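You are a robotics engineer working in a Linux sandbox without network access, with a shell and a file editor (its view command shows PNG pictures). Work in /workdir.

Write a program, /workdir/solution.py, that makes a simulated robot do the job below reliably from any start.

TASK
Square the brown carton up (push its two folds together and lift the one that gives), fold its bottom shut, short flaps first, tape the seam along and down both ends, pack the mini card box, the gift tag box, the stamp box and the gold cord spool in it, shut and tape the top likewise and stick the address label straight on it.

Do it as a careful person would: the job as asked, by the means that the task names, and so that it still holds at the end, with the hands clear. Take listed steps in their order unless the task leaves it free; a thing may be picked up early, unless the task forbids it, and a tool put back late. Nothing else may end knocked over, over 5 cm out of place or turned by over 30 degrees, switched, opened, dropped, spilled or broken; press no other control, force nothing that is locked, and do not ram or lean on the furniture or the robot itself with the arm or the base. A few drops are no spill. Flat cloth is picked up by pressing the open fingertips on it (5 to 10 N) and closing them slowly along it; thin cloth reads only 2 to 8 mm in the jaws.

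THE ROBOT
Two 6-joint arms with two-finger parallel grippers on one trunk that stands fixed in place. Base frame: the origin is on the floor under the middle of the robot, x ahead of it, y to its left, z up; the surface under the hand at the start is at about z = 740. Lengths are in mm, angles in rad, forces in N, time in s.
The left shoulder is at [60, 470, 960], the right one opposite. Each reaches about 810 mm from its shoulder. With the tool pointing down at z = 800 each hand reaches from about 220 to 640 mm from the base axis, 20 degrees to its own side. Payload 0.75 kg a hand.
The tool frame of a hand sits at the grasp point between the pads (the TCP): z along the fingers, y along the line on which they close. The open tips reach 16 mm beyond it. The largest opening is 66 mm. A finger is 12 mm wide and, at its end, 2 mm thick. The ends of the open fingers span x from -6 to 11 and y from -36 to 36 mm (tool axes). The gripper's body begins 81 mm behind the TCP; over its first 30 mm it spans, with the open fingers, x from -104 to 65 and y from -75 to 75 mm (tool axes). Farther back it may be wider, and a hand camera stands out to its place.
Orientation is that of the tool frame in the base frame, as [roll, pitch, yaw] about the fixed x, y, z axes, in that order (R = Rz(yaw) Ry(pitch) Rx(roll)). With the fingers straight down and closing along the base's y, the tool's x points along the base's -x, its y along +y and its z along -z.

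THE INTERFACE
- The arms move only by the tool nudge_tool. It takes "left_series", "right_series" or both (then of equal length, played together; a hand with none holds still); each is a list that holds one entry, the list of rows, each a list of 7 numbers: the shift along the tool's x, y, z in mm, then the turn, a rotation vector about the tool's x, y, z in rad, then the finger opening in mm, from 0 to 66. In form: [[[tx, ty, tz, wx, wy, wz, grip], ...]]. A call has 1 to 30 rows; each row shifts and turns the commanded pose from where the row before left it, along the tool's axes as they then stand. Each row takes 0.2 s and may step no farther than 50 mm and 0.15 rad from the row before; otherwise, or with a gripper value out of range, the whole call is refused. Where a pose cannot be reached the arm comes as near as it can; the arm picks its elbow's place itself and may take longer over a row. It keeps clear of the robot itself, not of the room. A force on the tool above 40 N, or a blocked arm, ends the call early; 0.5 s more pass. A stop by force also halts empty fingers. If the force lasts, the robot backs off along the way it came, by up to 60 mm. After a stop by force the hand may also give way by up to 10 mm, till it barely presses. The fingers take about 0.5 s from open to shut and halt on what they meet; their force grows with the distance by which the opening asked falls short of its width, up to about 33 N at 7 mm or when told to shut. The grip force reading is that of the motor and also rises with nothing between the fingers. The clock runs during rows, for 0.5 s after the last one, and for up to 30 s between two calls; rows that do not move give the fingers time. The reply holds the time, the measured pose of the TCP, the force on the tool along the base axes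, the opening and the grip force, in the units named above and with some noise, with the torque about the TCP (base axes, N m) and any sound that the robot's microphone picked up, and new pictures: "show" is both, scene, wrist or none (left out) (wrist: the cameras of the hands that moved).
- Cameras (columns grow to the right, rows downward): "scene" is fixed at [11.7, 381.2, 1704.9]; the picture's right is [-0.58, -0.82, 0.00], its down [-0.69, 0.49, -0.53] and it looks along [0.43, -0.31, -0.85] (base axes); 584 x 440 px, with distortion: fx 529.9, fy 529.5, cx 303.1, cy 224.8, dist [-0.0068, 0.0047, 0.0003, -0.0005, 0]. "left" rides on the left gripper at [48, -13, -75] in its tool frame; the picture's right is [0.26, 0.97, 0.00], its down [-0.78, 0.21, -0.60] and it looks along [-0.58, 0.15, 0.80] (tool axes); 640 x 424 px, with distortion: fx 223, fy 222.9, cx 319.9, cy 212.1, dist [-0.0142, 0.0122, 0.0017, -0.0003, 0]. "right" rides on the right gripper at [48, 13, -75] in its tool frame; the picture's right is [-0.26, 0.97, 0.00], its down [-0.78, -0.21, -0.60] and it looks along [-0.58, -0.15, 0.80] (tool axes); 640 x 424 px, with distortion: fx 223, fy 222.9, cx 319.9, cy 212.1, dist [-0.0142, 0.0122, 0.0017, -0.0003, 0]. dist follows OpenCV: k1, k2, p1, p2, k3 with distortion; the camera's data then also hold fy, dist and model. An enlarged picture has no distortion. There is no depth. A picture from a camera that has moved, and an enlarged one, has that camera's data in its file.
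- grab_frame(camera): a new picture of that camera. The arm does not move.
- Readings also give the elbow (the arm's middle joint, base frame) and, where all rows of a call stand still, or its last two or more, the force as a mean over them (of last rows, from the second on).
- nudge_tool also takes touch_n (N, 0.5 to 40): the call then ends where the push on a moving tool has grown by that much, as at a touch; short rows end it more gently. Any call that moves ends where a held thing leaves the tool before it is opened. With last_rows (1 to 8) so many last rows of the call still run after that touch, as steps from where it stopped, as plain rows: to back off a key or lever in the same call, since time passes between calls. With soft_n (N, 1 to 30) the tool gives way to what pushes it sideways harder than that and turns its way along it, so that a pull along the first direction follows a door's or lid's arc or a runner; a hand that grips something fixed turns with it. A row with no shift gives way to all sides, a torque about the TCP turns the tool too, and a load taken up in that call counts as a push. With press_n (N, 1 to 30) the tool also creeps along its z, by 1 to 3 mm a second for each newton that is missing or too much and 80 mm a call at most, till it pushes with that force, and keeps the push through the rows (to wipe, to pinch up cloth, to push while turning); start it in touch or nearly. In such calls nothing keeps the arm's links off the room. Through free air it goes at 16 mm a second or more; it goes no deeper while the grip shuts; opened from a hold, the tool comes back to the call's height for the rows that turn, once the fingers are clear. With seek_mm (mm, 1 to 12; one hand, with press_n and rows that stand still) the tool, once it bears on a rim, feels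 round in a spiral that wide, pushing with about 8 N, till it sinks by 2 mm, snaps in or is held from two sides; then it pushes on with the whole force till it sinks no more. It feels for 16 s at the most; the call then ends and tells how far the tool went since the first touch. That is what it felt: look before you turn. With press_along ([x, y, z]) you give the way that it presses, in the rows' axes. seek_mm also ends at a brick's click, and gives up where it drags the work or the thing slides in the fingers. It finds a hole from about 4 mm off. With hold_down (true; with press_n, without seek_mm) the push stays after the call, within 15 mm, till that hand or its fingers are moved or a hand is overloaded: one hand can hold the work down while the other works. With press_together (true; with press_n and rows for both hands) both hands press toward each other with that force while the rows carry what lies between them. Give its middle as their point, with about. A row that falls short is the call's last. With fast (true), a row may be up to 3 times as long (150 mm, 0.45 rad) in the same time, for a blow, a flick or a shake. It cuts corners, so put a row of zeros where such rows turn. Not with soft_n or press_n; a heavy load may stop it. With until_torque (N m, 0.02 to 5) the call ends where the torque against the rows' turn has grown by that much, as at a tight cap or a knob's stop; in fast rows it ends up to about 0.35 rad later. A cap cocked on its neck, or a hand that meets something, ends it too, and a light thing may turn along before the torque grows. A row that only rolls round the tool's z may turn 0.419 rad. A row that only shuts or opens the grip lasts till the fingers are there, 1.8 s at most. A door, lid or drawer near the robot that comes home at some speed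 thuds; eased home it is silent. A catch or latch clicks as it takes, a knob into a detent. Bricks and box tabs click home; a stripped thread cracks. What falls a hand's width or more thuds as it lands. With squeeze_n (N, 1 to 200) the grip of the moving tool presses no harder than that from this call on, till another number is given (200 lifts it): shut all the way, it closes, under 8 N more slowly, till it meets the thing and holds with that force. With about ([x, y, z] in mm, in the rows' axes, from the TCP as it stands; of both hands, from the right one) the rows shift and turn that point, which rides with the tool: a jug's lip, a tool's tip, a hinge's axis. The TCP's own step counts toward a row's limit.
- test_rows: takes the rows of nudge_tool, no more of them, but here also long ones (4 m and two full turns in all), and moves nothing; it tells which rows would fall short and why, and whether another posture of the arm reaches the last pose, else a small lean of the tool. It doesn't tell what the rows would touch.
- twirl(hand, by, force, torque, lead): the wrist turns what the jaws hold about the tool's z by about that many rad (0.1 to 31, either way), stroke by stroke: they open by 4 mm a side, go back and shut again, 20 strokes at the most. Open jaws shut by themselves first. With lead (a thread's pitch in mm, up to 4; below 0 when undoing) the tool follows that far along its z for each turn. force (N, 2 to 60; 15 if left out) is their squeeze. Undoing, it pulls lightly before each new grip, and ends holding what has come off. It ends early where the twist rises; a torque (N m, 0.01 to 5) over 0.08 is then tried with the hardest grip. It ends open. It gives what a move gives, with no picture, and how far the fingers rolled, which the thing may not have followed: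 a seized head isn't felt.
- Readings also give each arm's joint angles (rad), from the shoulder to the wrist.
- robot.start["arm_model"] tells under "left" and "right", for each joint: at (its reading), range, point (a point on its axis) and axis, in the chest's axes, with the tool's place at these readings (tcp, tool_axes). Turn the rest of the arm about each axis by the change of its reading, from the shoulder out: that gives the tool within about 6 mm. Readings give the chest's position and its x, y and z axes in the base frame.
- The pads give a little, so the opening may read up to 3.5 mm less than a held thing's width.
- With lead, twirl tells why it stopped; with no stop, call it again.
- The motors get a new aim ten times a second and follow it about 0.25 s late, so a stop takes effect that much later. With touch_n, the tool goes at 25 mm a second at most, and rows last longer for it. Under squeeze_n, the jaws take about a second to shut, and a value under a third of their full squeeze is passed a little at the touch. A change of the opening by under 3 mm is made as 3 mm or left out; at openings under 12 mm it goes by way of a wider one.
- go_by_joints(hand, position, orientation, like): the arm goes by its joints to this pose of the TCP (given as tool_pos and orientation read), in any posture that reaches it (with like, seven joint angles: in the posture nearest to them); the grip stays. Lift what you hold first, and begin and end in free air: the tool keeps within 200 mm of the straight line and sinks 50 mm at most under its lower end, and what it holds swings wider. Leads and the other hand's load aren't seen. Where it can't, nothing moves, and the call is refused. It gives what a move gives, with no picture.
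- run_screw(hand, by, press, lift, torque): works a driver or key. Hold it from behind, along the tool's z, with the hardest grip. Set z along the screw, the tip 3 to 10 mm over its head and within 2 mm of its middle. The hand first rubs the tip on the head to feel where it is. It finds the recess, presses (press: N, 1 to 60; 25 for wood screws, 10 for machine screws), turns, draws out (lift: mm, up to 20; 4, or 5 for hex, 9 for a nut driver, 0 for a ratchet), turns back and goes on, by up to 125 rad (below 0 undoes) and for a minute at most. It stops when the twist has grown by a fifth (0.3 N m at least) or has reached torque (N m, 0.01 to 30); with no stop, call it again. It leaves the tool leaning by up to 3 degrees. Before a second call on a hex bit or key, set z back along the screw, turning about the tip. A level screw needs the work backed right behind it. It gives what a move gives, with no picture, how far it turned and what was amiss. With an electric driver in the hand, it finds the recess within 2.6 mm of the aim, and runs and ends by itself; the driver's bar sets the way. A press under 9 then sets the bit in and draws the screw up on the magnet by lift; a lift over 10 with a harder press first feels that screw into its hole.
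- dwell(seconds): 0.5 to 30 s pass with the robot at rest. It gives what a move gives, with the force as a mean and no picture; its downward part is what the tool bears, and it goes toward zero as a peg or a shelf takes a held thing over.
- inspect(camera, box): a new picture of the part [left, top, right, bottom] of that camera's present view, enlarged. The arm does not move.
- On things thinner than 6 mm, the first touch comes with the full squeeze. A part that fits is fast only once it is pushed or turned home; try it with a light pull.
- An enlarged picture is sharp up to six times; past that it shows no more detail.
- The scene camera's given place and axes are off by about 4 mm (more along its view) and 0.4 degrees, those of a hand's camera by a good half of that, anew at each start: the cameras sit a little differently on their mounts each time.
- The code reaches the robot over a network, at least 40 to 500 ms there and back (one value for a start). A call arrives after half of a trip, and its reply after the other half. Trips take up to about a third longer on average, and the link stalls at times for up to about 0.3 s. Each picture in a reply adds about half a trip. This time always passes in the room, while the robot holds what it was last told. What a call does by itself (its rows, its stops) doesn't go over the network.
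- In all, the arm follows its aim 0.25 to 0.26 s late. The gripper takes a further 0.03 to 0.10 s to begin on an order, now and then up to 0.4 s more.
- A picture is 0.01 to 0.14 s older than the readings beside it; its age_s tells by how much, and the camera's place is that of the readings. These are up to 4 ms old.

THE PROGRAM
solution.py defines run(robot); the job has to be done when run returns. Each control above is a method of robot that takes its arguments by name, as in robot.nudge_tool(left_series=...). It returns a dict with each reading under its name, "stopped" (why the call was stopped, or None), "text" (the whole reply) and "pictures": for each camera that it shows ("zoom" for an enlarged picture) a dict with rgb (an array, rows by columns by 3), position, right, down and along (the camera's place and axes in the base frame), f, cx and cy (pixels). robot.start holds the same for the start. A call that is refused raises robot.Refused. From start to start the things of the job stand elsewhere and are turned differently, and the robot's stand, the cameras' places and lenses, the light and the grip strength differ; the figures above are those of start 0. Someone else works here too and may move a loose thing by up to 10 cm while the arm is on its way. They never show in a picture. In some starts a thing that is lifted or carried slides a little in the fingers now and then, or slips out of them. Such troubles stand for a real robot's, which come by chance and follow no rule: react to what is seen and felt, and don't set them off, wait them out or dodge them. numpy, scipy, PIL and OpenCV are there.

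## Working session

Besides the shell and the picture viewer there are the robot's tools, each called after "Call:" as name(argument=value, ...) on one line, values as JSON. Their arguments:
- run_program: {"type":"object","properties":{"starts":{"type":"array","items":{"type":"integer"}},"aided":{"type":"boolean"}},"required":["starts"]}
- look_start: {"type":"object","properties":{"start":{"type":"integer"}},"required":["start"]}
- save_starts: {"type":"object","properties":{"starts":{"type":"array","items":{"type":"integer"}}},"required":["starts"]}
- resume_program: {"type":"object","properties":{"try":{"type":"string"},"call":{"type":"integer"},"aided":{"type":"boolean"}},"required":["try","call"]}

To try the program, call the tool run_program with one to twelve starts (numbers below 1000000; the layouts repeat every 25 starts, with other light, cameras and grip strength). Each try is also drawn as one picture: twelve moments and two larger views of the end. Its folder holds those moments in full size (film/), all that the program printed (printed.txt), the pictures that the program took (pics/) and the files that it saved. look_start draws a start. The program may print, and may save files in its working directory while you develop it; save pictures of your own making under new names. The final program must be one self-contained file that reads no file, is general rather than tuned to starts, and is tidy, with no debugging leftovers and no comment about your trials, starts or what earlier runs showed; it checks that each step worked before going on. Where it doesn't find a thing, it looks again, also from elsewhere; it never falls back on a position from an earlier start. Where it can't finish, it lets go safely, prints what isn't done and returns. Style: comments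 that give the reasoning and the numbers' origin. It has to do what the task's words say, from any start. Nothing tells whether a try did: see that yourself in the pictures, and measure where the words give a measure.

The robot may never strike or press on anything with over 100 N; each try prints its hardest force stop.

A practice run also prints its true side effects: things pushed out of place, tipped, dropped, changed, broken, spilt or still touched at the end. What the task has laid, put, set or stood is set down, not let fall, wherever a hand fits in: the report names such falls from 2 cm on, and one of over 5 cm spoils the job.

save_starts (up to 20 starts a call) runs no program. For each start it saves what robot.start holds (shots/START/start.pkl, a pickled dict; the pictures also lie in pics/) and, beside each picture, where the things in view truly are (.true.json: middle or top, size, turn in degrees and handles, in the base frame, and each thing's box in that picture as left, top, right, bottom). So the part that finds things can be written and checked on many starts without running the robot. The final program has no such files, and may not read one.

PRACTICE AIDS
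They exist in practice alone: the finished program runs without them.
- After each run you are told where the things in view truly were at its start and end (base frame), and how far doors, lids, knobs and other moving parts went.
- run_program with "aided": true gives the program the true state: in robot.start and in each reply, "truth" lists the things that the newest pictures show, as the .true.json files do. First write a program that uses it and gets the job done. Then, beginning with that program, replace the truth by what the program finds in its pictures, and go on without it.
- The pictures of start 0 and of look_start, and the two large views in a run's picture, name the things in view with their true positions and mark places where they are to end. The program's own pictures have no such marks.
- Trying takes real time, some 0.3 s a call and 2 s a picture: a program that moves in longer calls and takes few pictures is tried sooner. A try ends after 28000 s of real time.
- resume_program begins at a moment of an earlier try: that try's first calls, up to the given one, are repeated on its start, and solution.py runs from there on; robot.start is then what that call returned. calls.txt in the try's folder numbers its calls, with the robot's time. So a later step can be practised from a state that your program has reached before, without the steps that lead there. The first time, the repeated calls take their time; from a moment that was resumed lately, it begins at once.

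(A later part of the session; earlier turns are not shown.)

```bash
cd /workdir && sed -n 330,660p src/h_job.py
```

```text
            return poses

        options = [(abs(lean - 25) / 30 + last / 40 + (50 - aside) / 30, (lean, last, twist + half, aside)) for lean in (15, 25, 35)
                   for last in (0, 10, 20) for twist in (-30, -15, 0, 15, 30) for half in (0, 180) for aside in (50, 40, 25)]
        poses = pushing(self.pick(hand, options, pushing, scenes, "fold a short flap"))
        rig.arms[holder].grip, rig.arms[hand].grip = 36, 0
        self.approach(back=45, **{holder: hold, hand: poses[0]})
        rig.settle(holder, tries=1)
        rig.fingers(squeeze=20, rows=6, **{holder: 0})
        for a, T in zip(angles[1:], poses[1:]):
            force = -np.interp(a, [0, 15, 135], [0, 4.5, 8]) * carton.flap(wall, a * DEG)[:3, 0]
            rig.move(speed=50, rest=1, **{hand: rig.arms[hand].pressing(T, force), holder: rig.arms[holder].pressing(hold, -force * [1, 1, 0])})
            TELL(self, "a%d" % a)
            NOTE("miss", np.round(rig.arms[hand].now[:3, 3] - T[:3, 3]), np.round(rig.arms[holder].now[:3, 3] - hold[:3, 3]))
        rig.call("dwell", seconds=5)
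        TELL(self, "creased")
        rig.move(speed=80, rest=1, **{hand: [poses[-3], poses[-3] @ pose(-100 * Z)], holder: hold})
        rig.fingers(**{holder: 36})
        rig.move(speed=80, rest=1, **{holder: hold @ pose(-45 * Z)})
        self.carton = TELL(self, "off")

    def swing(self, place, bearing):
        """Turn and shift the standing carton by one of its long flaps."""
        rig, T = self.rig, self.carton.T
        spin = wrap(bearing - heading(T[:3, 0]))
        steps = [self.carton.but(T=pose(T[:3, 3] + s * np.r_[place - T[:2, 3], 0] + 3 * (0 < s < 1) * Z, rz(s * spin) @ T[:3, :3]))
                 for s in np.linspace(0, 1, 6)]
        plans = [(*self.grips(h, wall, [((a / 50) ** 2, a) for a in (-40, -20, 0, 20, 40)], steps, other=(HANDS[h == "left"], None)), h)
                 for h in HANDS for wall in (1, 3)]
        _, poses, hand = min(plans, key=lambda plan: plan[0])
        rig.arms[hand].grip = 36
        self.approach(back=45, **{hand: poses[0]})
        rig.fingers(squeeze=20, rows=6, **{hand: 0})
        rig.move(speed=80, rest=1, **{hand: poses[1:]})
        self.carton = steps[-1]
        rig.fingers(**{hand: 36})
        rig.move(speed=80, **{hand: poses[-1] @ pose(-45 * Z)})
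        self.carton = TELL(self, "swung")

    def crease_long(self, packed):
        """Fold both long flaps down and let them go. They wedge fast on short flaps that stand 5 degrees above level."""
        rig, walls, S = self.rig, self.facing(1), self.seam_frame()

        def folding(hand, places):
            wall = walls[hand]
            first = self.carton.folds[0, [wall] if packed else [1, 3]].min() / DEG - 8
            sense = np.sign(self.carton.wall(wall)[:3, 1] @ S[:3, 0])
            return wall, [first] + [a for a in (-12, 8, 25, 45, 65, 80, 91) if a > first + 10], [sense * s for s in places]

        if packed:
            # The flap over the pile could not be creased, so the left hand holds it till the first long flap lies on it.
            wall = 0 if self.carton.wall(0)[:3, 0] @ S[:3, 0] < 0 else 2
            first = self.carton.folds[0, wall] / DEG - 8
            sense = np.sign(self.carton.wall(wall)[:3, 1] @ S[:3, 1])
            long_wall, angles, places = folding("right", [0, -15, 15])
            paths = self.bend({"left": (wall, [first, (first + ON_GOODS) / 2] + [ON_GOODS] * len(angles), [38 * sense]),
                               "right": (long_wall, angles[:1] * 2 + angles, places)}, bearing=HANDS)
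            rig.move(left=[rig.left.now @ pose(-15 * Z), rig.left.now @ pose(-110 * Z)], speed=80)
            self.carton = TELL(self, "left out")
            paths |= self.bend({"left": folding("left", [0, -20, 20])})
        else:
            paths = self.bend({h: folding(h, [0]) for h in HANDS})
        self.let_go(paths, (1, 3))

    def hold_shut(self):
        """Press both creased long flaps down with the left hand, a fingertip on each, clear of where the tape begins."""
        rig, left, S = self.rig, self.rig.left, self.seam_frame()
        R = min((axes(S[:3, :3] @ [np.sin(40 * DEG), 0, -np.cos(40 * DEG)], y=s * S[:3, 1]) for s in (1, -1)),
                key=lambda R: abs(left.solve(pose(S[:3, 3], R))[5]))
        rest = self.carton.folds[0, [1, 3]].min() / DEG
        reach = 60.0    # from the folds; the jaws close as these spots near each other, so that the pads need not slide
        for angle in (rest - 12, rest + 8, (rest + 98) / 2, 90):
            T = tip_pose(at(S, [-40, 0, reach * np.cos(angle * DEG)]), R)
            left.grip = min(OPEN, SHORT + BOARD - 2 * reach * np.sin(angle * DEG))
            if angle < rest:
                self.travel(left=shifted(T, 40 * Z))
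                rig.move(left=T, speed=80, rest=1)
                rig.settle("left")
            else:
                rig.move(left=left.pressing(T, -2 * FLAP_SPRING[1] * (angle - rest) ** 0.5 / reach * Z - 5 * (angle == 90) * Z), speed=40, rest=1)
            TELL(self, "fork %d" % angle)
        self.carton = TELL(self, "fork", self.carton.but(folds={1: np.pi / 2, 3: np.pi / 2}))

    # -- Tape ---------------------------------------------------------------

    def plan_gun(self, G):
        """The grip, and tool poses from the lying gun to the gun upright in the air; it is tipped up over its nose."""
        nose = at(G, [5, -8, -GUN_HEIGHT])

        def raising(choice, shares=(0.33, 0.65)):
            tilt, lean, elevation, veer = choice
            upright = rotvec(gun_pose(Z, elevation, rz(veer * DEG) @ -G[:3, 0])[:3, :3] @ G[:3, :3].T)
            poses = [turn_about(nose, upright * s) @ G @ gun_grip(tilt) for s in (*shares, 1)]
            return [G @ turn_about([0, 31, -10], lean * DEG * X) @ gun_grip(tilt)] + poses[:-1] + [shifted(poses[-1], [-20, 0, 110])]

        options = [(abs(tilt) / 15 + lean / 5 + abs(elevation - 45) / 40 + abs(veer + 15) / 50, (tilt, lean, elevation, veer))
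                   for tilt in (0, -5, -10) for lean in range(2, 15) for elevation in (45, 60) for veer in (0, -15, -30)]
        choice = self.pick("right", options, raising, self.scene(without=["gun"]), "take up the tape gun", 22.0)
        return gun_grip(choice[0]), raising(choice, np.linspace(0.02 * choice[1], 0.65, 10))

    def bend_wrist(self, flipped):
        """High above the table, let the right wrist go over to its other posture."""
        arm = self.rig.right
        T = pose([400, -380, 1080], axes([0.2, 0.5, -0.8], y=-Y if arm.flipped else Y))
        self.travel(right=T)
        arm.flipped = flipped
        q = arm.solve(T @ pose(R=rz(np.pi)))
        self.ran(any(self.rig.jump("right", q) and np.abs(arm.q - q).max() < 0.15 for _ in range(3)))

    def take_gun(self):
        rig, arm = self.rig, self.rig.right
        arm.grip = 44
        if not arm.flipped:
            self.bend_wrist(True)
        self.grip, poses = self.plan_gun(self.G)
        self.gun_way = [T @ inv(self.grip) for T in poses]
        self.travel(right=poses[0] @ pose(-90 * Z))
        del self.things["gun"]
        rig.move(right=poses[0] @ pose(-35 * Z), rest=1)
        rig.settle("right")
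        rig.move(right=poses[0], speed=60, rest=1)
        rig.settle("right")
        rig.fingers(right=0, squeeze=200)
        middle = at(inv(self.grip), GUN_MIDDLE)
        arm.load = (0.25, middle)
        rig.move(right=poses[1:-1], speed=80, spin=0.4, rest=1)
        arm.load = (0.45, middle)
        arm.carried = np.c_[at(inv(self.grip), gun_balls()[:, :3]), gun_balls()[:, 3:]]
        rig.move(right=poses[-1], speed=80, spin=0.4, rest=1)

    def seam_frame(self):
        """Frame on the middle of the shut end, with x along the seam and away from the robot."""
        T = self.carton.T
        return pose(T[:3, 3] + (WALL_HALF[1] + BOARD) * Z, axes(Z, x=T[:3, 0] * np.sign(T[0, 0])))

    def gun_aim(self, S, along, up, elevation, push_along=0.0, push_up=0.0):
        """The aim that has the roller's middle at this place of the seam frame, pushing with this force."""
        G = gun_pose(at(S, [along, 0, up]), elevation, -S[:3, 0])
        force = S[:3, :3] @ [push_along, 0, push_up]
        # Beyond 0.4 N m the handle prises the jaws apart, and the gun turns in them by 25 degrees for each N m.
        held = at(G, GUN_HELD)
        torque = G[:3, 2] @ (np.cross(G[:3, 3] - held, -force) + np.cross(at(G, GUN_MIDDLE) - held, -4.4 * Z)) / 1000
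        T = G @ turn_about(GUN_HELD, -np.sign(torque) * max(0.0, abs(torque) - 0.4) * 25 * DEG * Z) @ self.grip
        return self.rig.right.pressing(T, force, at(inv(T), G[:3, 3]))

    def tape(self):
        rig, left = self.rig, self.rig.left
        S = self.seam_frame()

        def go(*stops, speed=40):
            rig.move(right=[self.gun_aim(S, *stop) for stop in stops], speed=speed, rest=1)
            if TRACE: TELL(self, str(stops[-1])); gfix(self, False, False)

        self.travel(right=self.gun_aim(S, 160, 40, 102))
        for _ in range(2):
            rig.move(right=self.gun_aim(S, 145, 25, 102), rest=1)
            rig.settle("right")
            gfix(self, True)
        checkpoint(self, "hover")
        rig.move(right=self.gun_aim(S, 145, -45, 108), rest=1)
        rig.settle("right")
        go((125, -45, 108, -4), (125, -45, 108, -5.5))
        go((125, -8, 108, -5.5))
        go((125, 0, 105, -2.5), (124, 10, 102, -1.5), (118, 19, 102, -0.5), (102, 19, 100))
        go((100, 12, 100, 0, -7), (20, 12, 95, 0, -7))
        rig.move(left=[left.now @ pose(-15 * Z), shifted(left.now @ pose(-30 * Z), S[:3, :3] @ [-10, 70, 30])], speed=80, rest=1)
        left.grip = 0
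        R = self.pick("left", stances(S[:3, :3] @ [0, -1, -1], 20), lambda R: [tip_pose(at(S, [30, 55, 2]), R)],
                      self.scene(without=["carton"], other=("right", None)), "hold the carton")
        hold = tip_pose(at(S, [30, 55, 2]), R)
        rig.move(left=[hold @ pose(-50 * Z), shifted(hold, 10 * Z), left.pressing(hold, -14 * Z)], speed=100, rest=1)
        go((-40, 12, 80, 0, -7), (-108, 12, 50, 0, -7), speed=60)
        go((-122, 12, 45, 0, -5), (-145, 10, 35), (-145, -10, 30), (-138, -38, 30))
        go((-125, -38, 30, 2.5), (-125, -38, 30, 5))
        go((-125, -52, 30, 5))
        rig.heard = ""
        for elevation in (44, 48, 52, 56, 60, 64):
            go((-125 - (elevation - 44) / 5, -52, elevation, 5))
            if "snap" in rig.heard:
                break
        go((-170, -50, 50), (-170, 60, 60), speed=80)
        rig.move(left=[hold, hold @ pose(-60 * Z)], speed=60)
        self.carton = TELL(self, "taped")

    def put_gun(self):
        rig, arm = self.rig, self.rig.right
        poses = [G @ self.grip for G in self.gun_way]
        self.travel(right=poses[-1])
        rig.move(right=poses[-2], speed=80, spin=0.4)
        arm.load, arm.carried = (0.25, arm.load[1]), None
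        rig.move(right=poses[-3::-1], speed=80, spin=0.4, rest=1)
        arm.load = None
        rig.fingers(right=44)
        rig.move(right=poses[0] @ pose(-90 * Z), speed=100)
        self.things["gun"] = gun_boxes(self.G)

    # -- Goods --------------------------------------------------------------

    def pack(self, name):
        """Set one of the goods down in its corner of the carton."""
        rig, arm, carton = self.rig, self.rig.left, self.carton
        size, (along, aside, height) = np.array(GOODS[name][0], float), GOODS[name][1]
        G = self.goods[name]
        near = np.sign(carton.T[:3, 0] @ (arm.chain.shoulder - carton.T[:3, 3]))
        slot = carton.T @ pose([near * along, aside, BOARD - WALL_HALF[0] + height], rz(np.pi * (near * along < 0)))
        outward = np.sign(near * along * aside)

        def carrying(choice):
            spin, offset, lean, tilt = choice
            grip = tip_pose([offset, 0, size[2] - 15], axes(ry(-lean * DEG) @ -Z, x=X))
            take = G @ pose(R=rz(spin * DEG)) @ grip
            # The hand's rail is nearly as wide as the carton, so the hand leans till the rail is in the middle.
            put = slot @ turn_about([0, -outward * size[1] / 2, 0], outward * tilt * DEG * X) @ grip
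            return [take, take @ pose(-60 * Z)] + [shifted(put, up * Z) for up in (190 - height, 120, 80, 40, 0)]

        spins = range(0, 360, 30) if size[0] == size[1] else (0, 180)
        options = [(abs(offset) / 25 + lean / 60 + abs(tilt - 14) / 10, (spin, offset, lean, tilt)) for spin in spins
                   for offset in ((0,) if size[0] == size[1] else (-14, 0, 14)) for lean in (0, 8, 16, 24) for tilt in (10, 14, 18, 22)]
        width = min(OPEN, size[1] + 14)
        scene = self.scene(without=[name, "tray"])
        cost, choice = choose(arm, options, carrying, scene, width, steady=False)
        NOTE("pack", name, cost, choice); WHY(arm, carrying(choice), scene, width)
        take, over, above, *_, put = carrying(choice)
        arm.grip = OPEN
        self.travel(left=over)
        rig.move(left=take @ pose(-25 * Z), rest=1)
        rig.settle("left")
        rig.move(left=take, speed=60, rest=1)
        rig.fingers(left=0, squeeze=10, rows=6)
        GOOD(self, name, "gripped")
        del self.things[name]
        rig.move(left=shifted(take, 70 * Z), speed=100)
        held = inv(take) @ G
        arm.grip, arm.carried = 0, np.c_[at(held, good_balls(size)[:, :3]), good_balls(size)[:, 3:]]
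        self.travel(left=above)
        rig.settle("left")
        GOOD(self, name, "above")
        rig.move(left=shifted(put, 25 * Z), speed=110, rest=1)
        rig.settle("left", tries=1)
        rig.move(left=put, speed=50, rest=1)
        GOOD(self, name, "down")
        rig.fingers(left=width)
        arm.carried = None
        rig.move(left=[shifted(put, 30 * Z), above], speed=120)
        GOOD(self, name, "left")
        self.carton = TELL(self, "packed")

    # -- Label --------------------------------------------------------------

    def stick_label(self):
        """Pinch the label by the end that sticks out of the feeder, and lay it on the right long flap, free end first."""
        rig, left, right, S = self.rig, self.rig.left, self.rig.right, self.seam_frame()
        pinch = np.array([13.0, 0, 0])
        free = LABEL[0] - pinch[0]

        def holding(frame, pitch, slant, side):
            return frame @ turn_about(pinch, pitch * DEG * Y) @ tip_pose(pinch, axes(level(slant * DEG), y=side * Z))

        def place(slant):
            """Frame of the label on the carton; it points the way that has the hand come from the right."""
            return S @ pose([0, -LABEL[1] / 2 - 2, 0], rz(np.pi * (slant < 0))) @ pose(-LABEL[0] / 2 * X)

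        def laying(choice):
            """The label droops by 14 degrees more than it is pitched; the hand goes round its free end, which stays put."""
            _, pitch, slant, side = choice
            arc = [(pitch + 14, 30)] + [(a, 0) for a in np.linspace(pitch + 14, 4, 4)]
            return [holding(place(slant) @ pose([free * (1 - np.cos(a * DEG)), 0, free * np.sin(a * DEG) + up]), pitch, slant, side) for a, up in arc]

        def taking(choice):
            pitch, _, slant, side = choice
            return [holding(self.label @ pose(d), pitch, slant, side) for d in ([-25, -25 * np.tan(slant * DEG / 2), 0], [0, 0, 0], [12, 0, 50], [15, 0, 140])]

        options = [((pitch / 35) ** 2 + lay / 30 + abs(abs(slant) - 45) / 40, (pitch, lay, slant, side)) for pitch in (15, 22, 30, 38, 46, 54)
                   for lay in (30, 38, 46) for slant in (-60, -45, -30, -15, 15, 30, 45, 60) for side in (1, -1)]
        cost, choice = choose(right, options, lambda c: taking(c) + laying(c), self.scene(), 8.0, steady=False)
        NOTE("label", cost, choice); WHY(right, taking(choice) + laying(choice), self.scene(), 8.0)
        before, take, *lifted = taking(choice)
        right.grip = 18
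        self.approach(back=20, right=before)
        rig.settle("right")
        rig.move(right=take, speed=30, rest=1)
        rig.fingers(right=0, squeeze=15, rows=6)
        rig.move(right=lifted, speed=50, rest=1)
        LAB(self, "peeled")
        sheet = inv(lifted[-1]) @ shifted(self.label, self.label[:3, :3] @ [15, 0, 140]) @ turn_about(pinch, (choice[0] + 14) * DEG * Y)
        right.carried = np.array([[*at(sheet, [x, y, 0]), 12, 8] for x in (60, 105) for y in (-30, 30)])
        over, *down = laying(choice)
        self.travel(right=shifted(over, 20 * Z))
        right.carried = None
        rig.move(right=over, speed=50, rest=2)
        rig.settle("right")
        LAB(self, "over")
        checkpoint(self, "over")
        for T in down:
            rig.move(right=T, speed=30, rest=1)
            LAB(self, "down")
        L = place(choice[2])

        def smoothing(R, spots):
            return [tip_pose(at(L, [x, 0, 0]), R) for x in spots]

        scene = self.scene(without=["carton"], other=("right", None))
        options = stances(L[:3, :3] @ [-np.sin(30 * DEG), 0, -np.cos(30 * DEG)], 30, closing=L[:3, 1])
        options = [(cost, R) for cost, R in options if abs(R[2, 1]) < 0.02]
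        R = self.pick("left", options, lambda R: smoothing(R, (108, 60)), scene, "smooth the label", 44.0)

        def stroke(*spots):
            poses = smoothing(R, spots)
            rig.move(left=[shifted(poses[0], 12 * Z), left.pressing(poses[0], -7 * Z)], speed=60, rest=1)
            rig.move(left=[left.pressing(T, -7 * Z) for T in poses[1:]], speed=35, rest=1)
            return shifted(poses[-1], 12 * Z)

        left.grip = 44
        self.travel(left=shifted(smoothing(R, [108])[0], 40 * Z))
        stroke(108, 60)
        LAB(self, "stroked")
        rig.fingers(right=8)
        LAB(self, "opened")
        rig.move(right=[shifted(down[-1], L[:3, :3] @ d) for d in ([-25, 0, 2], [-45, 0, 15])], speed=30, rest=1)
        LAB(self, "pulled")
        rig.move(right=right.aim @ pose(-60 * Z))
        self.park("right")
        rig.move(left=left.pressing(smoothing(R, [5])[0], -7 * Z), speed=35, rest=1)
        rig.move(left=shifted(smoothing(R, [5])[0], 20 * Z), speed=60)
        LAB(self, "smoothed")
        left.grip = 0
        rig.move(left=shifted(smoothing(R, [108])[0], 20 * Z))
        rig.move(left=shifted(stroke(108, 5), 40 * Z))
        self.park("left")
        LAB(self, "done")
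```

```bash
cd /workdir && cat src/x_dev.py src/x_truth.py src/x_exp.py src/x_main.py fake.py dry.py off.py build.py
```

```text
import re, pickle, os, sys, json, traceback, time as _time
np.set_printoptions(linewidth=200, suppress=True, precision=2)
_dbg = []
def DEBUG(d): _dbg.append(d)
class Spy:
    """Counts calls and keeps the newest truth."""
    def __init__(self, robot, n=0):
        self._r, self.n, self.start, self.Refused, self.truth, self.log = robot, n, robot.start, robot.Refused, {}, []
        self._take(robot.start)
    def _take(self, r):
        self.last = r
        if 'time_s' in r: self.t = r['time_s']
        if r.get('pictures'):
            self.fresh = {t['name']: t for t in r.get('truth') or []}
            self.truth.update(self.fresh)
    def __getattr__(self, name):
        f = getattr(self._r, name)
        def g(**kw):
            r = f(**kw); self.n += 1; self._take(r)
            extra = [l for l in r['text'].split('\n') if not re.fullmatch(r'stops so far: \d+, the hardest at \d+ N', l) and not l.startswith(('left_', 'right_', 'time_s', 'chest', 'left joints', 'right joints'))]
            if name == 'nudge_tool' and extra: print('   [call %d] %s' % (self.n, ' | '.join(extra)[:300]))
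            return r
        return g
def dump(obj):
    if isinstance(obj, (Rig, Arm, Chain, View)) or type(obj).__name__ in ('Job', 'Carton', 'Gun'):
        return ('#obj', type(obj).__name__, {k: dump(v) for k, v in obj.__dict__.items() if k not in ('robot', 'left', 'right')})
    if isinstance(obj, dict): return {k: dump(v) for k, v in obj.items()}
    if isinstance(obj, (list, tuple)): return type(obj)(dump(v) for v in obj)
    return obj
def undump(d):
    if isinstance(d, tuple) and len(d) == 3 and isinstance(d[0], str) and d[0] == '#obj':
        o = object.__new__(globals()[d[1]]); o.__dict__.update(undump(d[2]))
        if d[1] == 'Arm': o.__dict__.setdefault('flipped', False)
        if d[1] == 'Rig': o.left, o.right = o.arms['left'], o.arms['right']
        return o
    if isinstance(d, dict): return {k: undump(v) for k, v in d.items()}
    if isinstance(d, (list, tuple)): return type(d)(undump(v) for v in d)
    return d

def checkpoint(job, name):
    """Save the state so that a later run can resume here."""
    n = job.rig.robot.n
    pickle.dump(dump(dict(job=job, n=n, truth=job.rig.robot.truth)), open('ck_%s.pkl' % name, 'wb'))
    print('== checkpoint %s at call %d, t=%.1f' % (name, n, job.rig.robot.t))
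def restore(robot, run, name):
    d = undump(pickle.load(open('/workdir/runs/%s/ck_%s.pkl' % (run, name), 'rb')))
    job = d['job']; job.rig.robot = Spy(robot, d['n']); job.rig.robot.truth = d['truth'] | job.rig.robot.truth
    for h, a in job.rig.arms.items():
        was = a.read_q; a.read(robot.start)
        if np.abs(was - a.read_q).max() > 0.01: print('!! resume mismatch', h, was, a.read_q)
    return job
def keep(name, obj): pickle.dump(dump(obj), open(name + '.pkl', 'wb'))
def tell(rig, label='', look=True):
    """Print the carton's true state."""
    if look: rig.look('scene')
    T = rig.robot.fresh; s = label + ' [%d]' % rig.robot.n
    if 'brown carton' in T: c = T['brown carton']; s += ' C %s yaw %s tilt %s' % (c['centre'], c['yaw'], c['tilt'])
    if 'brown carton inside' in T: s += ' in %s' % T['brown carton inside']['top']
    for n, t in sorted(T.items()):
        if 'now' in t and abs(t['now']) > 0.5 and n not in ('brown carton back wall',): s += ' %s=%d' % (''.join(w[0] if w not in ('back',) else 'K' for w in n.split()[2:]), t['now'])
    for h, a in rig.arms.items(): s += ' |%s d%s F%s w%.0f' % (h[0], np.round(a.now[:3, 3] - a.aim[:3, 3]), np.round(a.force), a.width)
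    print(s)
def gun_truth(rig):
    t = rig.robot.fresh.get('red tape gun'); return t and {k: t[k] for k in ('centre', 'yaw', 'tilt', 'handles') if k in t}

_log = []
_play = Rig.play
def _logged(self, joints, **o):
    r = _play(self, joints, **o); L = getattr(self.robot, 'last', None)
    if L:
        for h, a in self.arms.items(): _log.append((h, a.read_q, a.chain.inverse(a.command, a.read_q), np.r_[L[h + '_ft_force'], L[h + '_moment']], a.chain.jacobian(a.read_q), a.chain.weight(a.read_q, a.load)))
        pickle.dump(_log, open('log.pkl', 'wb'))
    return r
Rig.play = _logged

WALLS = ('right', 'back', 'left', 'front')
def sym(c, k):
    """the 4 relabelings of a carton (each is its own inverse)"""
    if k & 1: c = c.upended()
    if k & 2: c = Carton(c.T @ pose(R=rz(np.pi)), c.skew, c.folds[:, [2, 3, 0, 1]])
    return c
def true_carton(guess, T):
    def res(x, c0):
        c = Carton(c0.T @ pose(x[:3], rot(x[3:6] / 100)), c0.skew + x[6] / 100, c0.folds); r = [x * 0.003]
        for i, w in enumerate(WALLS):
            t = T.get('brown carton' if i == 3 else 'brown carton %s wall' % w)
            if t: r.append(c.wall(i)[:3, 3] - t['centre'])
            if t and 'axis' in t: r.append(30 * np.cross(c.T[:3, 2], t['axis']))
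            if t and i in (0, 2): r.append([2 * (c.skew / DEG - t['now'])])
            if t and i == 1: r.append([2 * (180 - c.skew / DEG - t['now'])])
            for e, n in enumerate(('bottom', 'top')):
                t = T.get('brown carton %s %s flap' % (w, n))
                if t: r += [c.flap(i, end=e)[:3, 3] - t['pivot'], 0.5 * (at(c.flap(i, t['now'] * DEG, e), [0, 0, 40]) - t['centre'])]
        return np.concatenate(r)
    fits = [(least_squares(res, np.zeros(7), args=(sym(guess, k),), method='lm' if len(res(np.zeros(7), guess)) > 7 else 'trf'), k) for k in range(4)]
    f, k = min(fits, key=lambda f: f[0].cost + 1e-3 * (f[0].x ** 2).sum()); c0 = sym(guess, k); x = f.x
    c = Carton(c0.T @ pose(x[:3], rot(x[3:6] / 100)), c0.skew + x[6] / 100, c0.folds); seen = np.zeros((2, 4))
    for i, w in enumerate(WALLS):
        for e, n in enumerate(('bottom', 'top')):
            t = T.get('brown carton %s %s flap' % (w, n))
            if t: c.folds[e, i] = t['now'] * DEG; seen[e, i] = 1
    return sym(c, k), sym(Carton(c.T, c.skew, seen), k).folds, f.cost
def cstr(c, seen=np.ones((2, 4))):
    f = lambda e: ','.join('%d' % round(a / DEG) if s else '?' for a, s in zip(c.folds[e], seen[e]))
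    return 'K%s hd %.0f up%s skew %.0f F0[%s] F1[%s]' % (np.round(c.T[:3, 3]), heading(c.T[:3, 0]) / DEG, np.round(c.T[2, :3] / DEG), c.skew / DEG, f(0), f(1))
def TELL(job, label, guess=None, look=True):
    rig = job.rig
    if look: rig.look('scene')
    c, seen, cost = true_carton(guess or job.carton, rig.robot.fresh)
    s = '%s [%d] %s' % (label, rig.robot.n, cstr(c, seen)) + (' cost %.0f' % cost if cost > 12 else '')
    for h, a in rig.arms.items(): s += ' |%s d%s w%.0f' % (h[0], np.round(a.now[:3, 3] - a.aim[:3, 3]), a.width)
    print(re.sub(r'\.(?=[ \]])', '', re.sub(r' +', ' ', s)).replace('[ ', '[').replace('-0 ', '0 ').replace('-0]', '0]'))
    return c
def NOTE(*a):
    def f(v):
        if isinstance(v, np.ndarray) and v.shape == (3, 3): return 'z%s y%s' % (np.round(v[:, 2], 2), np.round(v[:, 1], 2))
        if isinstance(v, tuple): return '(' + ','.join(f(u) for u in v) + ')'
        return '%.2f' % v if isinstance(v, float) else str(v)
    print('  ', *map(f, a))
def true_things(job, T):
    fr = lambda t: pose([*t['centre'][:2], TABLE], rz(t['yaw'] * DEG))
    for n, k, top in (('goods tray', 'tray', 10), ('label feeder', 'feeder', 78), ('shirt basket', 'basket', 125)):
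        if n in T: s = np.array(T[n]['size']) / 2; job.things[k] = [box(fr(T[n]), [-s[0], -s[1], 0], [s[0], s[1], top])]
    if 'red tape gun' in T: job.G = fr(T['red tape gun']) @ pose([142, -48.5, 30]); job.things['gun'] = gun_boxes(job.G)
    if 'address label' in T: a = (T['address label']['yaw'] + 90) * DEG; job.label = pose(np.array(T['address label']['centre']) - 57 * level(a), rz(a))
    job.goods = getattr(job, 'goods', {})
    for n in GOODS:
        if n in T: job.goods[n] = shifted(fr(T[n]), (T[n]['foot_top_z'][0] - TABLE) * Z); job.things[n] = good_boxes(n, job.goods[n])
    if 'brown carton' in T and job.carton is None: job.carton = lying_carton(fr(T['brown carton']), 2 * DEG)
def leaflet_box(job, P):
    m = np.median(P, 0); n = np.linalg.svd(P - m)[2][2]; n *= -np.sign(n[0])
    job.things['leaflet'] = [box(pose(m, axes(n, y=Z)), [-230, -170, -5], [230, 170, 5])]
def WHY(arm, poses, scenes, width=0.0):
    Q = []
    for T in poses: Q.append(arm.solve(T))
    M, r, w = arm_balls(arm, Q, width); out = []
    for k, (m, q) in enumerate(zip(M, Q)):
        sc = scenes if isinstance(scenes, Obstacles) else scenes[k]
        s = r + w - sc.distance(m); i = s.argmax()
        if s[i] > 1 or strain(arm, q) > 0.3: out.append('#%d short %.0f ball%s at%s strain %.1f%s' % (k, s[i], np.round(at(inv(poses[k]), m[i])).astype(int), np.round(m[i]).astype(int), strain(arm, q), np.round(q / DEG).astype(int)))
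    for o in out[:4]: print('      ', re.sub(' +', ' ', o))
def GOOD(job, name, label):
    rig = job.rig; rig.look('left'); t = rig.robot.fresh.get(name); a = rig.left
    print('   ', label, t and (t['centre'], 'in carton', np.round(at(inv(job.carton.T), t['centre'])), t['yaw'], t['tilt'], t['foot_top_z']), 'd', np.round(a.now[:3, 3] - a.aim[:3, 3]), 'w', a.width)
TRACE = True

def LAB(job, label):
    rig = job.rig; rig.look('scene', at(job.seam_frame(), [[i * 130, j * 100, k] for i in (-1, 1) for j in (-1, 1) for k in (-20, 40)])); t = rig.robot.fresh.get('address label'); c = rig.robot.fresh.get('brown carton')
    print('   ', label, rig.robot.n, t and (np.round(at(inv(job.seam_frame()), t['centre'])), t['yaw'], t['tilt'], t['foot_top_z']), c and (c['centre'], c['yaw']), *['%s d%s' % (h[0], np.round(a.now[:3, 3] - a.aim[:3, 3])) for h, a in rig.arms.items()])
def tip(p,z,x=None,y=None): return tip_pose(p,axes(z,x=x,y=y))
def gunpose(p,eps,t=-X):
    a=np.cross(Z,t); return pose(p,axes(a,x=-(np.cos(eps*DEG)*t+np.sin(eps*DEG)*Z)))
def gerr(job):
    rig=job.rig; g=gun_truth(rig); G=rig.right.now@inv(job.grip)
    if g:
        c,h=at(inv(G),g['centre']),at(inv(G),g['handles'][0]); d=c-h
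        print('      gun err',np.round(c-[-142,48.5,-1]),'swivel %.1f pry %.1f'%(np.arctan2(d[2],d[0])/DEG,np.arctan2(d[1],d[0])/DEG-10.25),'roller',np.round(G[:3,3]))
def gfix(job,look=False,take=True):
    rig=job.rig
    if look: rig.look('scene')
    g=gun_truth(rig)
    if not g: print('no gun'); return
    H=rig.right.now; P=at(inv(H),[g['centre'],g['handles'][0]]); P0=np.array([[-142,48.5,-1],[-236,33,-1]]); g0=gun_grip(0)
    def f(x):
        G=inv(g0)@pose(x[:3])@turn_about(GUN_HELD,[0,x[3]/100,x[4]/100]); return G
    x=least_squares(lambda x:np.r_[(at(f(x),P0)-P).ravel(),x[:3]*.1],np.zeros(5)).x
    job.grip=inv(f(x)) if take else job.grip; c=job.carton; far=c.T[:3,0]*np.sign(c.T[0,0]); F=pose(c.T[:3,3],axes(Z,x=far)); G=inv(F)@H@f(x)
    print('      gun t%.0f'%rig.robot.t,np.round(x[:3]),'swivel %.1f pry %.1f'%(-x[3]/100/DEG,x[4]/100/DEG),'roller',np.round(G[:3,3]),'axis',np.round(G[:3,2]/DEG),'elev %.0f'%(np.arctan2(-G[2,0],G[0,0])/DEG),'F',rig.right.force)
def run(robot):
    job=restore(robot,'053_start10','held2'); rig=job.rig; L,R=rig.left,rig.right; rig.heard=''
    true_things(job,{k:v for k,v in rig.robot.truth.items() if k not in GOODS})
    job.take_gun()
    job.tape()
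    job.put_gun()
    job.bend_wrist(False)
    job.park()
    checkpoint(job,'gun2')
    job.stick_label()
# a stand-in robot without physics: arms go exactly where told. For checking plans offline.
exec(open('/workdir/off.py').read())
class FakeRig(Rig):
    def call(self, control, **kw): return {'stopped': None, 'text': ''}
    def jump(self, h, q): a = self.arms[h]; print('  jump', np.round(a.aim_q / DEG), np.round(q / DEG)); a.aim_q = q; a.read_q = q - a.offset; return True
    def look(self, *a, **k): return None
    def play(self, joints, **o):
        n = len(next(iter(joints.values()))); self.rows = getattr(self, 'rows', 0) + n + 4 * int(np.ceil(n / 30))
        for h, qs in joints.items():
            a = self.arms[h]
            for q in qs:
                if a.chain.room(q) < 0.02: print('  !! limit', h, np.round(q / DEG)); break
            for p, q in zip([a.aim_q] + list(qs), qs):
                if np.abs(p - q).max() > 0.3: print('  !! jump', h, np.round(p / DEG), np.round(q / DEG)); break
            a.aim_q = qs[-1]; a.read_q = qs[-1] - a.offset
        return True
def fakejob(n):
    start = pickle.load(open('/workdir/shots/%d/start.pkl' % n, 'rb'))
    class R: pass
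    r = R(); r.start = start; job = Job(r); job.rig.__class__ = FakeRig
    T = {}
    for f in glob.glob('/workdir/shots/%d/pics/000_*.true.json' % n):
        for t in json.load(open(f))['things']: T[t['name']] = t
    if 'brown carton' not in T: return None
    c = T['brown carton']
    T.setdefault('red tape gun', dict(centre=[c['centre'][0] + 15, c['centre'][1] - 365, 0], yaw=0))
    if 'address label' in T: l = T['address label']; T.setdefault('label feeder', dict(centre=[l['centre'][0] + 25, l['centre'][1] - 5, 0], yaw=l['yaw'], size=[120, 118, 75]))
    true_things(job, T); job.truth = T
    job.things['leaflet'] = [box(pose([max(770, c['centre'][0] + 340), 0, 873], axes([-0.9, 0, 0.42], y=Z)), [-300, -150, -5], [300, 150, 5])]
    return job
def TELL(job, label, guess=None, look=True): return guess or job.carton
def GOOD(*a): pass
def LAB(*a): pass
# dry run of x_main without physics
exec(open('/workdir/fake.py').read())
class _R: n=0; t=0; truth={}; fresh={}
def restore(robot,run,name):
    d=load('/workdir/runs/%s/ck_%s.pkl'%(run,name)); job=d['job']; job.rig.__class__=FakeRig; job.rig.robot=_R(); job.rig.robot.truth=d['truth']; return job
def checkpoint(job,name): print('ck',name,'rows',getattr(job.rig,'rows',0))
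def keep(*a): pass
def gerr(job): pass
def gfix(job,look=0,take=0): pass
exec(open('/workdir/src/x_main.py').read())
t=_time.time(); run(None); print('cpu %.1f'%(_time.time()-t))
# offline access to the library
import os
for _p in sorted(os.listdir('/workdir/src')):
    if _p.endswith('.py') and (_p[0]<'x' or _p in('x_dev.py','x_truth.py','x_exp.py')): exec(compile(open('/workdir/src/'+_p).read(),'/workdir/src/'+_p,'exec'))
def load(p): return undump(pickle.load(open(p,'rb')))
def save(name,ims,cols=3,scale=1):
    H=max(i.shape[0] for i in ims); W=max(i.shape[1] for i in ims)
    ims=[cv2.copyMakeBorder(i,0,H-i.shape[0],0,W-i.shape[1],0) for i in ims]
    while len(ims)%cols: ims.append(np.zeros((H,W,3),np.uint8))
    m=np.vstack([np.hstack(ims[i:i+cols]) for i in range(0,len(ims),cols)])
    if scale!=1: m=cv2.resize(m,None,fx=scale,fy=scale,interpolation=cv2.INTER_AREA if scale<1 else cv2.INTER_CUBIC)
    cv2.imwrite('/workdir/v/'+name+'.png',m[:,:,::-1])
def dots(im,uv,c=(0,255,255),r=1):
    for u in np.reshape(uv,(-1,2)):
        if abs(u).max()<3e3: cv2.circle(im,(int(u[0]*16),int(u[1]*16)),int(r*16),c,-1,cv2.LINE_AA,4)
import glob
if 'Job' not in globals():
    class Job: pass
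def pic(path,rig,name):
    from dv import loadpic
    p=loadpic(path)
    if name=='scene': return View(p,rig.scene_pose,name)
    a=rig.arms[name]; q=a.chain.inverse(camera_pose(p)@inv(a.camera),flip=False)
    return View(p,a.chain.forward(q+a.offset)@a.camera@a.mount,name)
def rect(v,T,xr,yr,st=0.5,grid=20):
    """view drawn on the x-y plane of T, with a grid"""
    u,w=np.meshgrid(np.arange(xr[0],xr[1],st),np.arange(yr[1],yr[0],-st)); im=sample(v.rgb,v.project(at(T,np.stack([u,w,0*u],-1)))).copy()
    ov=im.copy()
    for x in range(int(np.ceil(xr[0]/grid))*grid,xr[1],grid):
        c=int((x-xr[0])/st); ov[:,c]=(0,255,255); cv2.putText(im,str(x),(c+1,10),0,0.33,(255,255,255),1)
    for y in range(int(np.ceil((yr[0]+1)/grid))*grid,yr[1]+1,grid):
        c=int((yr[1]-y)/st); ov[c]=(0,255,255); cv2.putText(im,str(y),(1,c-1),0,0.33,(255,255,255),1)
    return cv2.addWeighted(im,0.75,ov,0.25,0)
import sys
parts=sys.argv[1:]
open('solution.py','w').write('\n'.join(open(p if '/' in p else 'src/'+p).read() for p in parts))
```

```bash
cd /workdir && ls runs | tail -8 && ls runs/056_start10 && ls runs/056_start10/pics | head -5 && cat mont.py && cat t1.py | head -40
```

```text
049_start10
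050_start10
051_start10
052_start10
053_start10
054_start10
055_start10
056_start10
calls.txt
ck_gun2.pkl
ck_hover.pkl
ck_over.pkl
film
film.png
log.pkl
pics
printed.txt
solution.py
550_scene.json
550_scene.png
564_scene.json
564_scene.png
567_scene.json
import sys, cv2, numpy as np
# usage: mont.py out cols scale files...
out=sys.argv[1]; cols=int(sys.argv[2]); sc=float(sys.argv[3])
ims=[]
for f in sys.argv[4:]:
    im=cv2.imread(f)
    im=cv2.resize(im,None,fx=sc,fy=sc,interpolation=cv2.INTER_AREA if sc<1 else cv2.INTER_CUBIC)
    cv2.putText(im,f.split('/')[-1][:-4],(3,14),0,0.5,(0,255,255),1)
    ims.append(im)
H=max(i.shape[0] for i in ims); W=max(i.shape[1] for i in ims)
ims=[cv2.copyMakeBorder(i,0,H-i.shape[0],0,W-i.shape[1],0) for i in ims]
while len(ims)%cols: ims.append(np.zeros((H,W,3),np.uint8))
cv2.imwrite(out,np.vstack([np.hstack(ims[i:i+cols]) for i in range(0,len(ims),cols)]))
exec(open('/workdir/fake.py').read())
for n in map(int,sys.argv[1:]):
    job=fakejob(n)
    if job is None: continue
    t=_time.time(); print(n)
    try: job.park(); job.square_up()
    except Trouble as e: print('  TROUBLE',e)
    print('   t %.1f rows %d'%(_time.time()-t,job.rig.rows))
```

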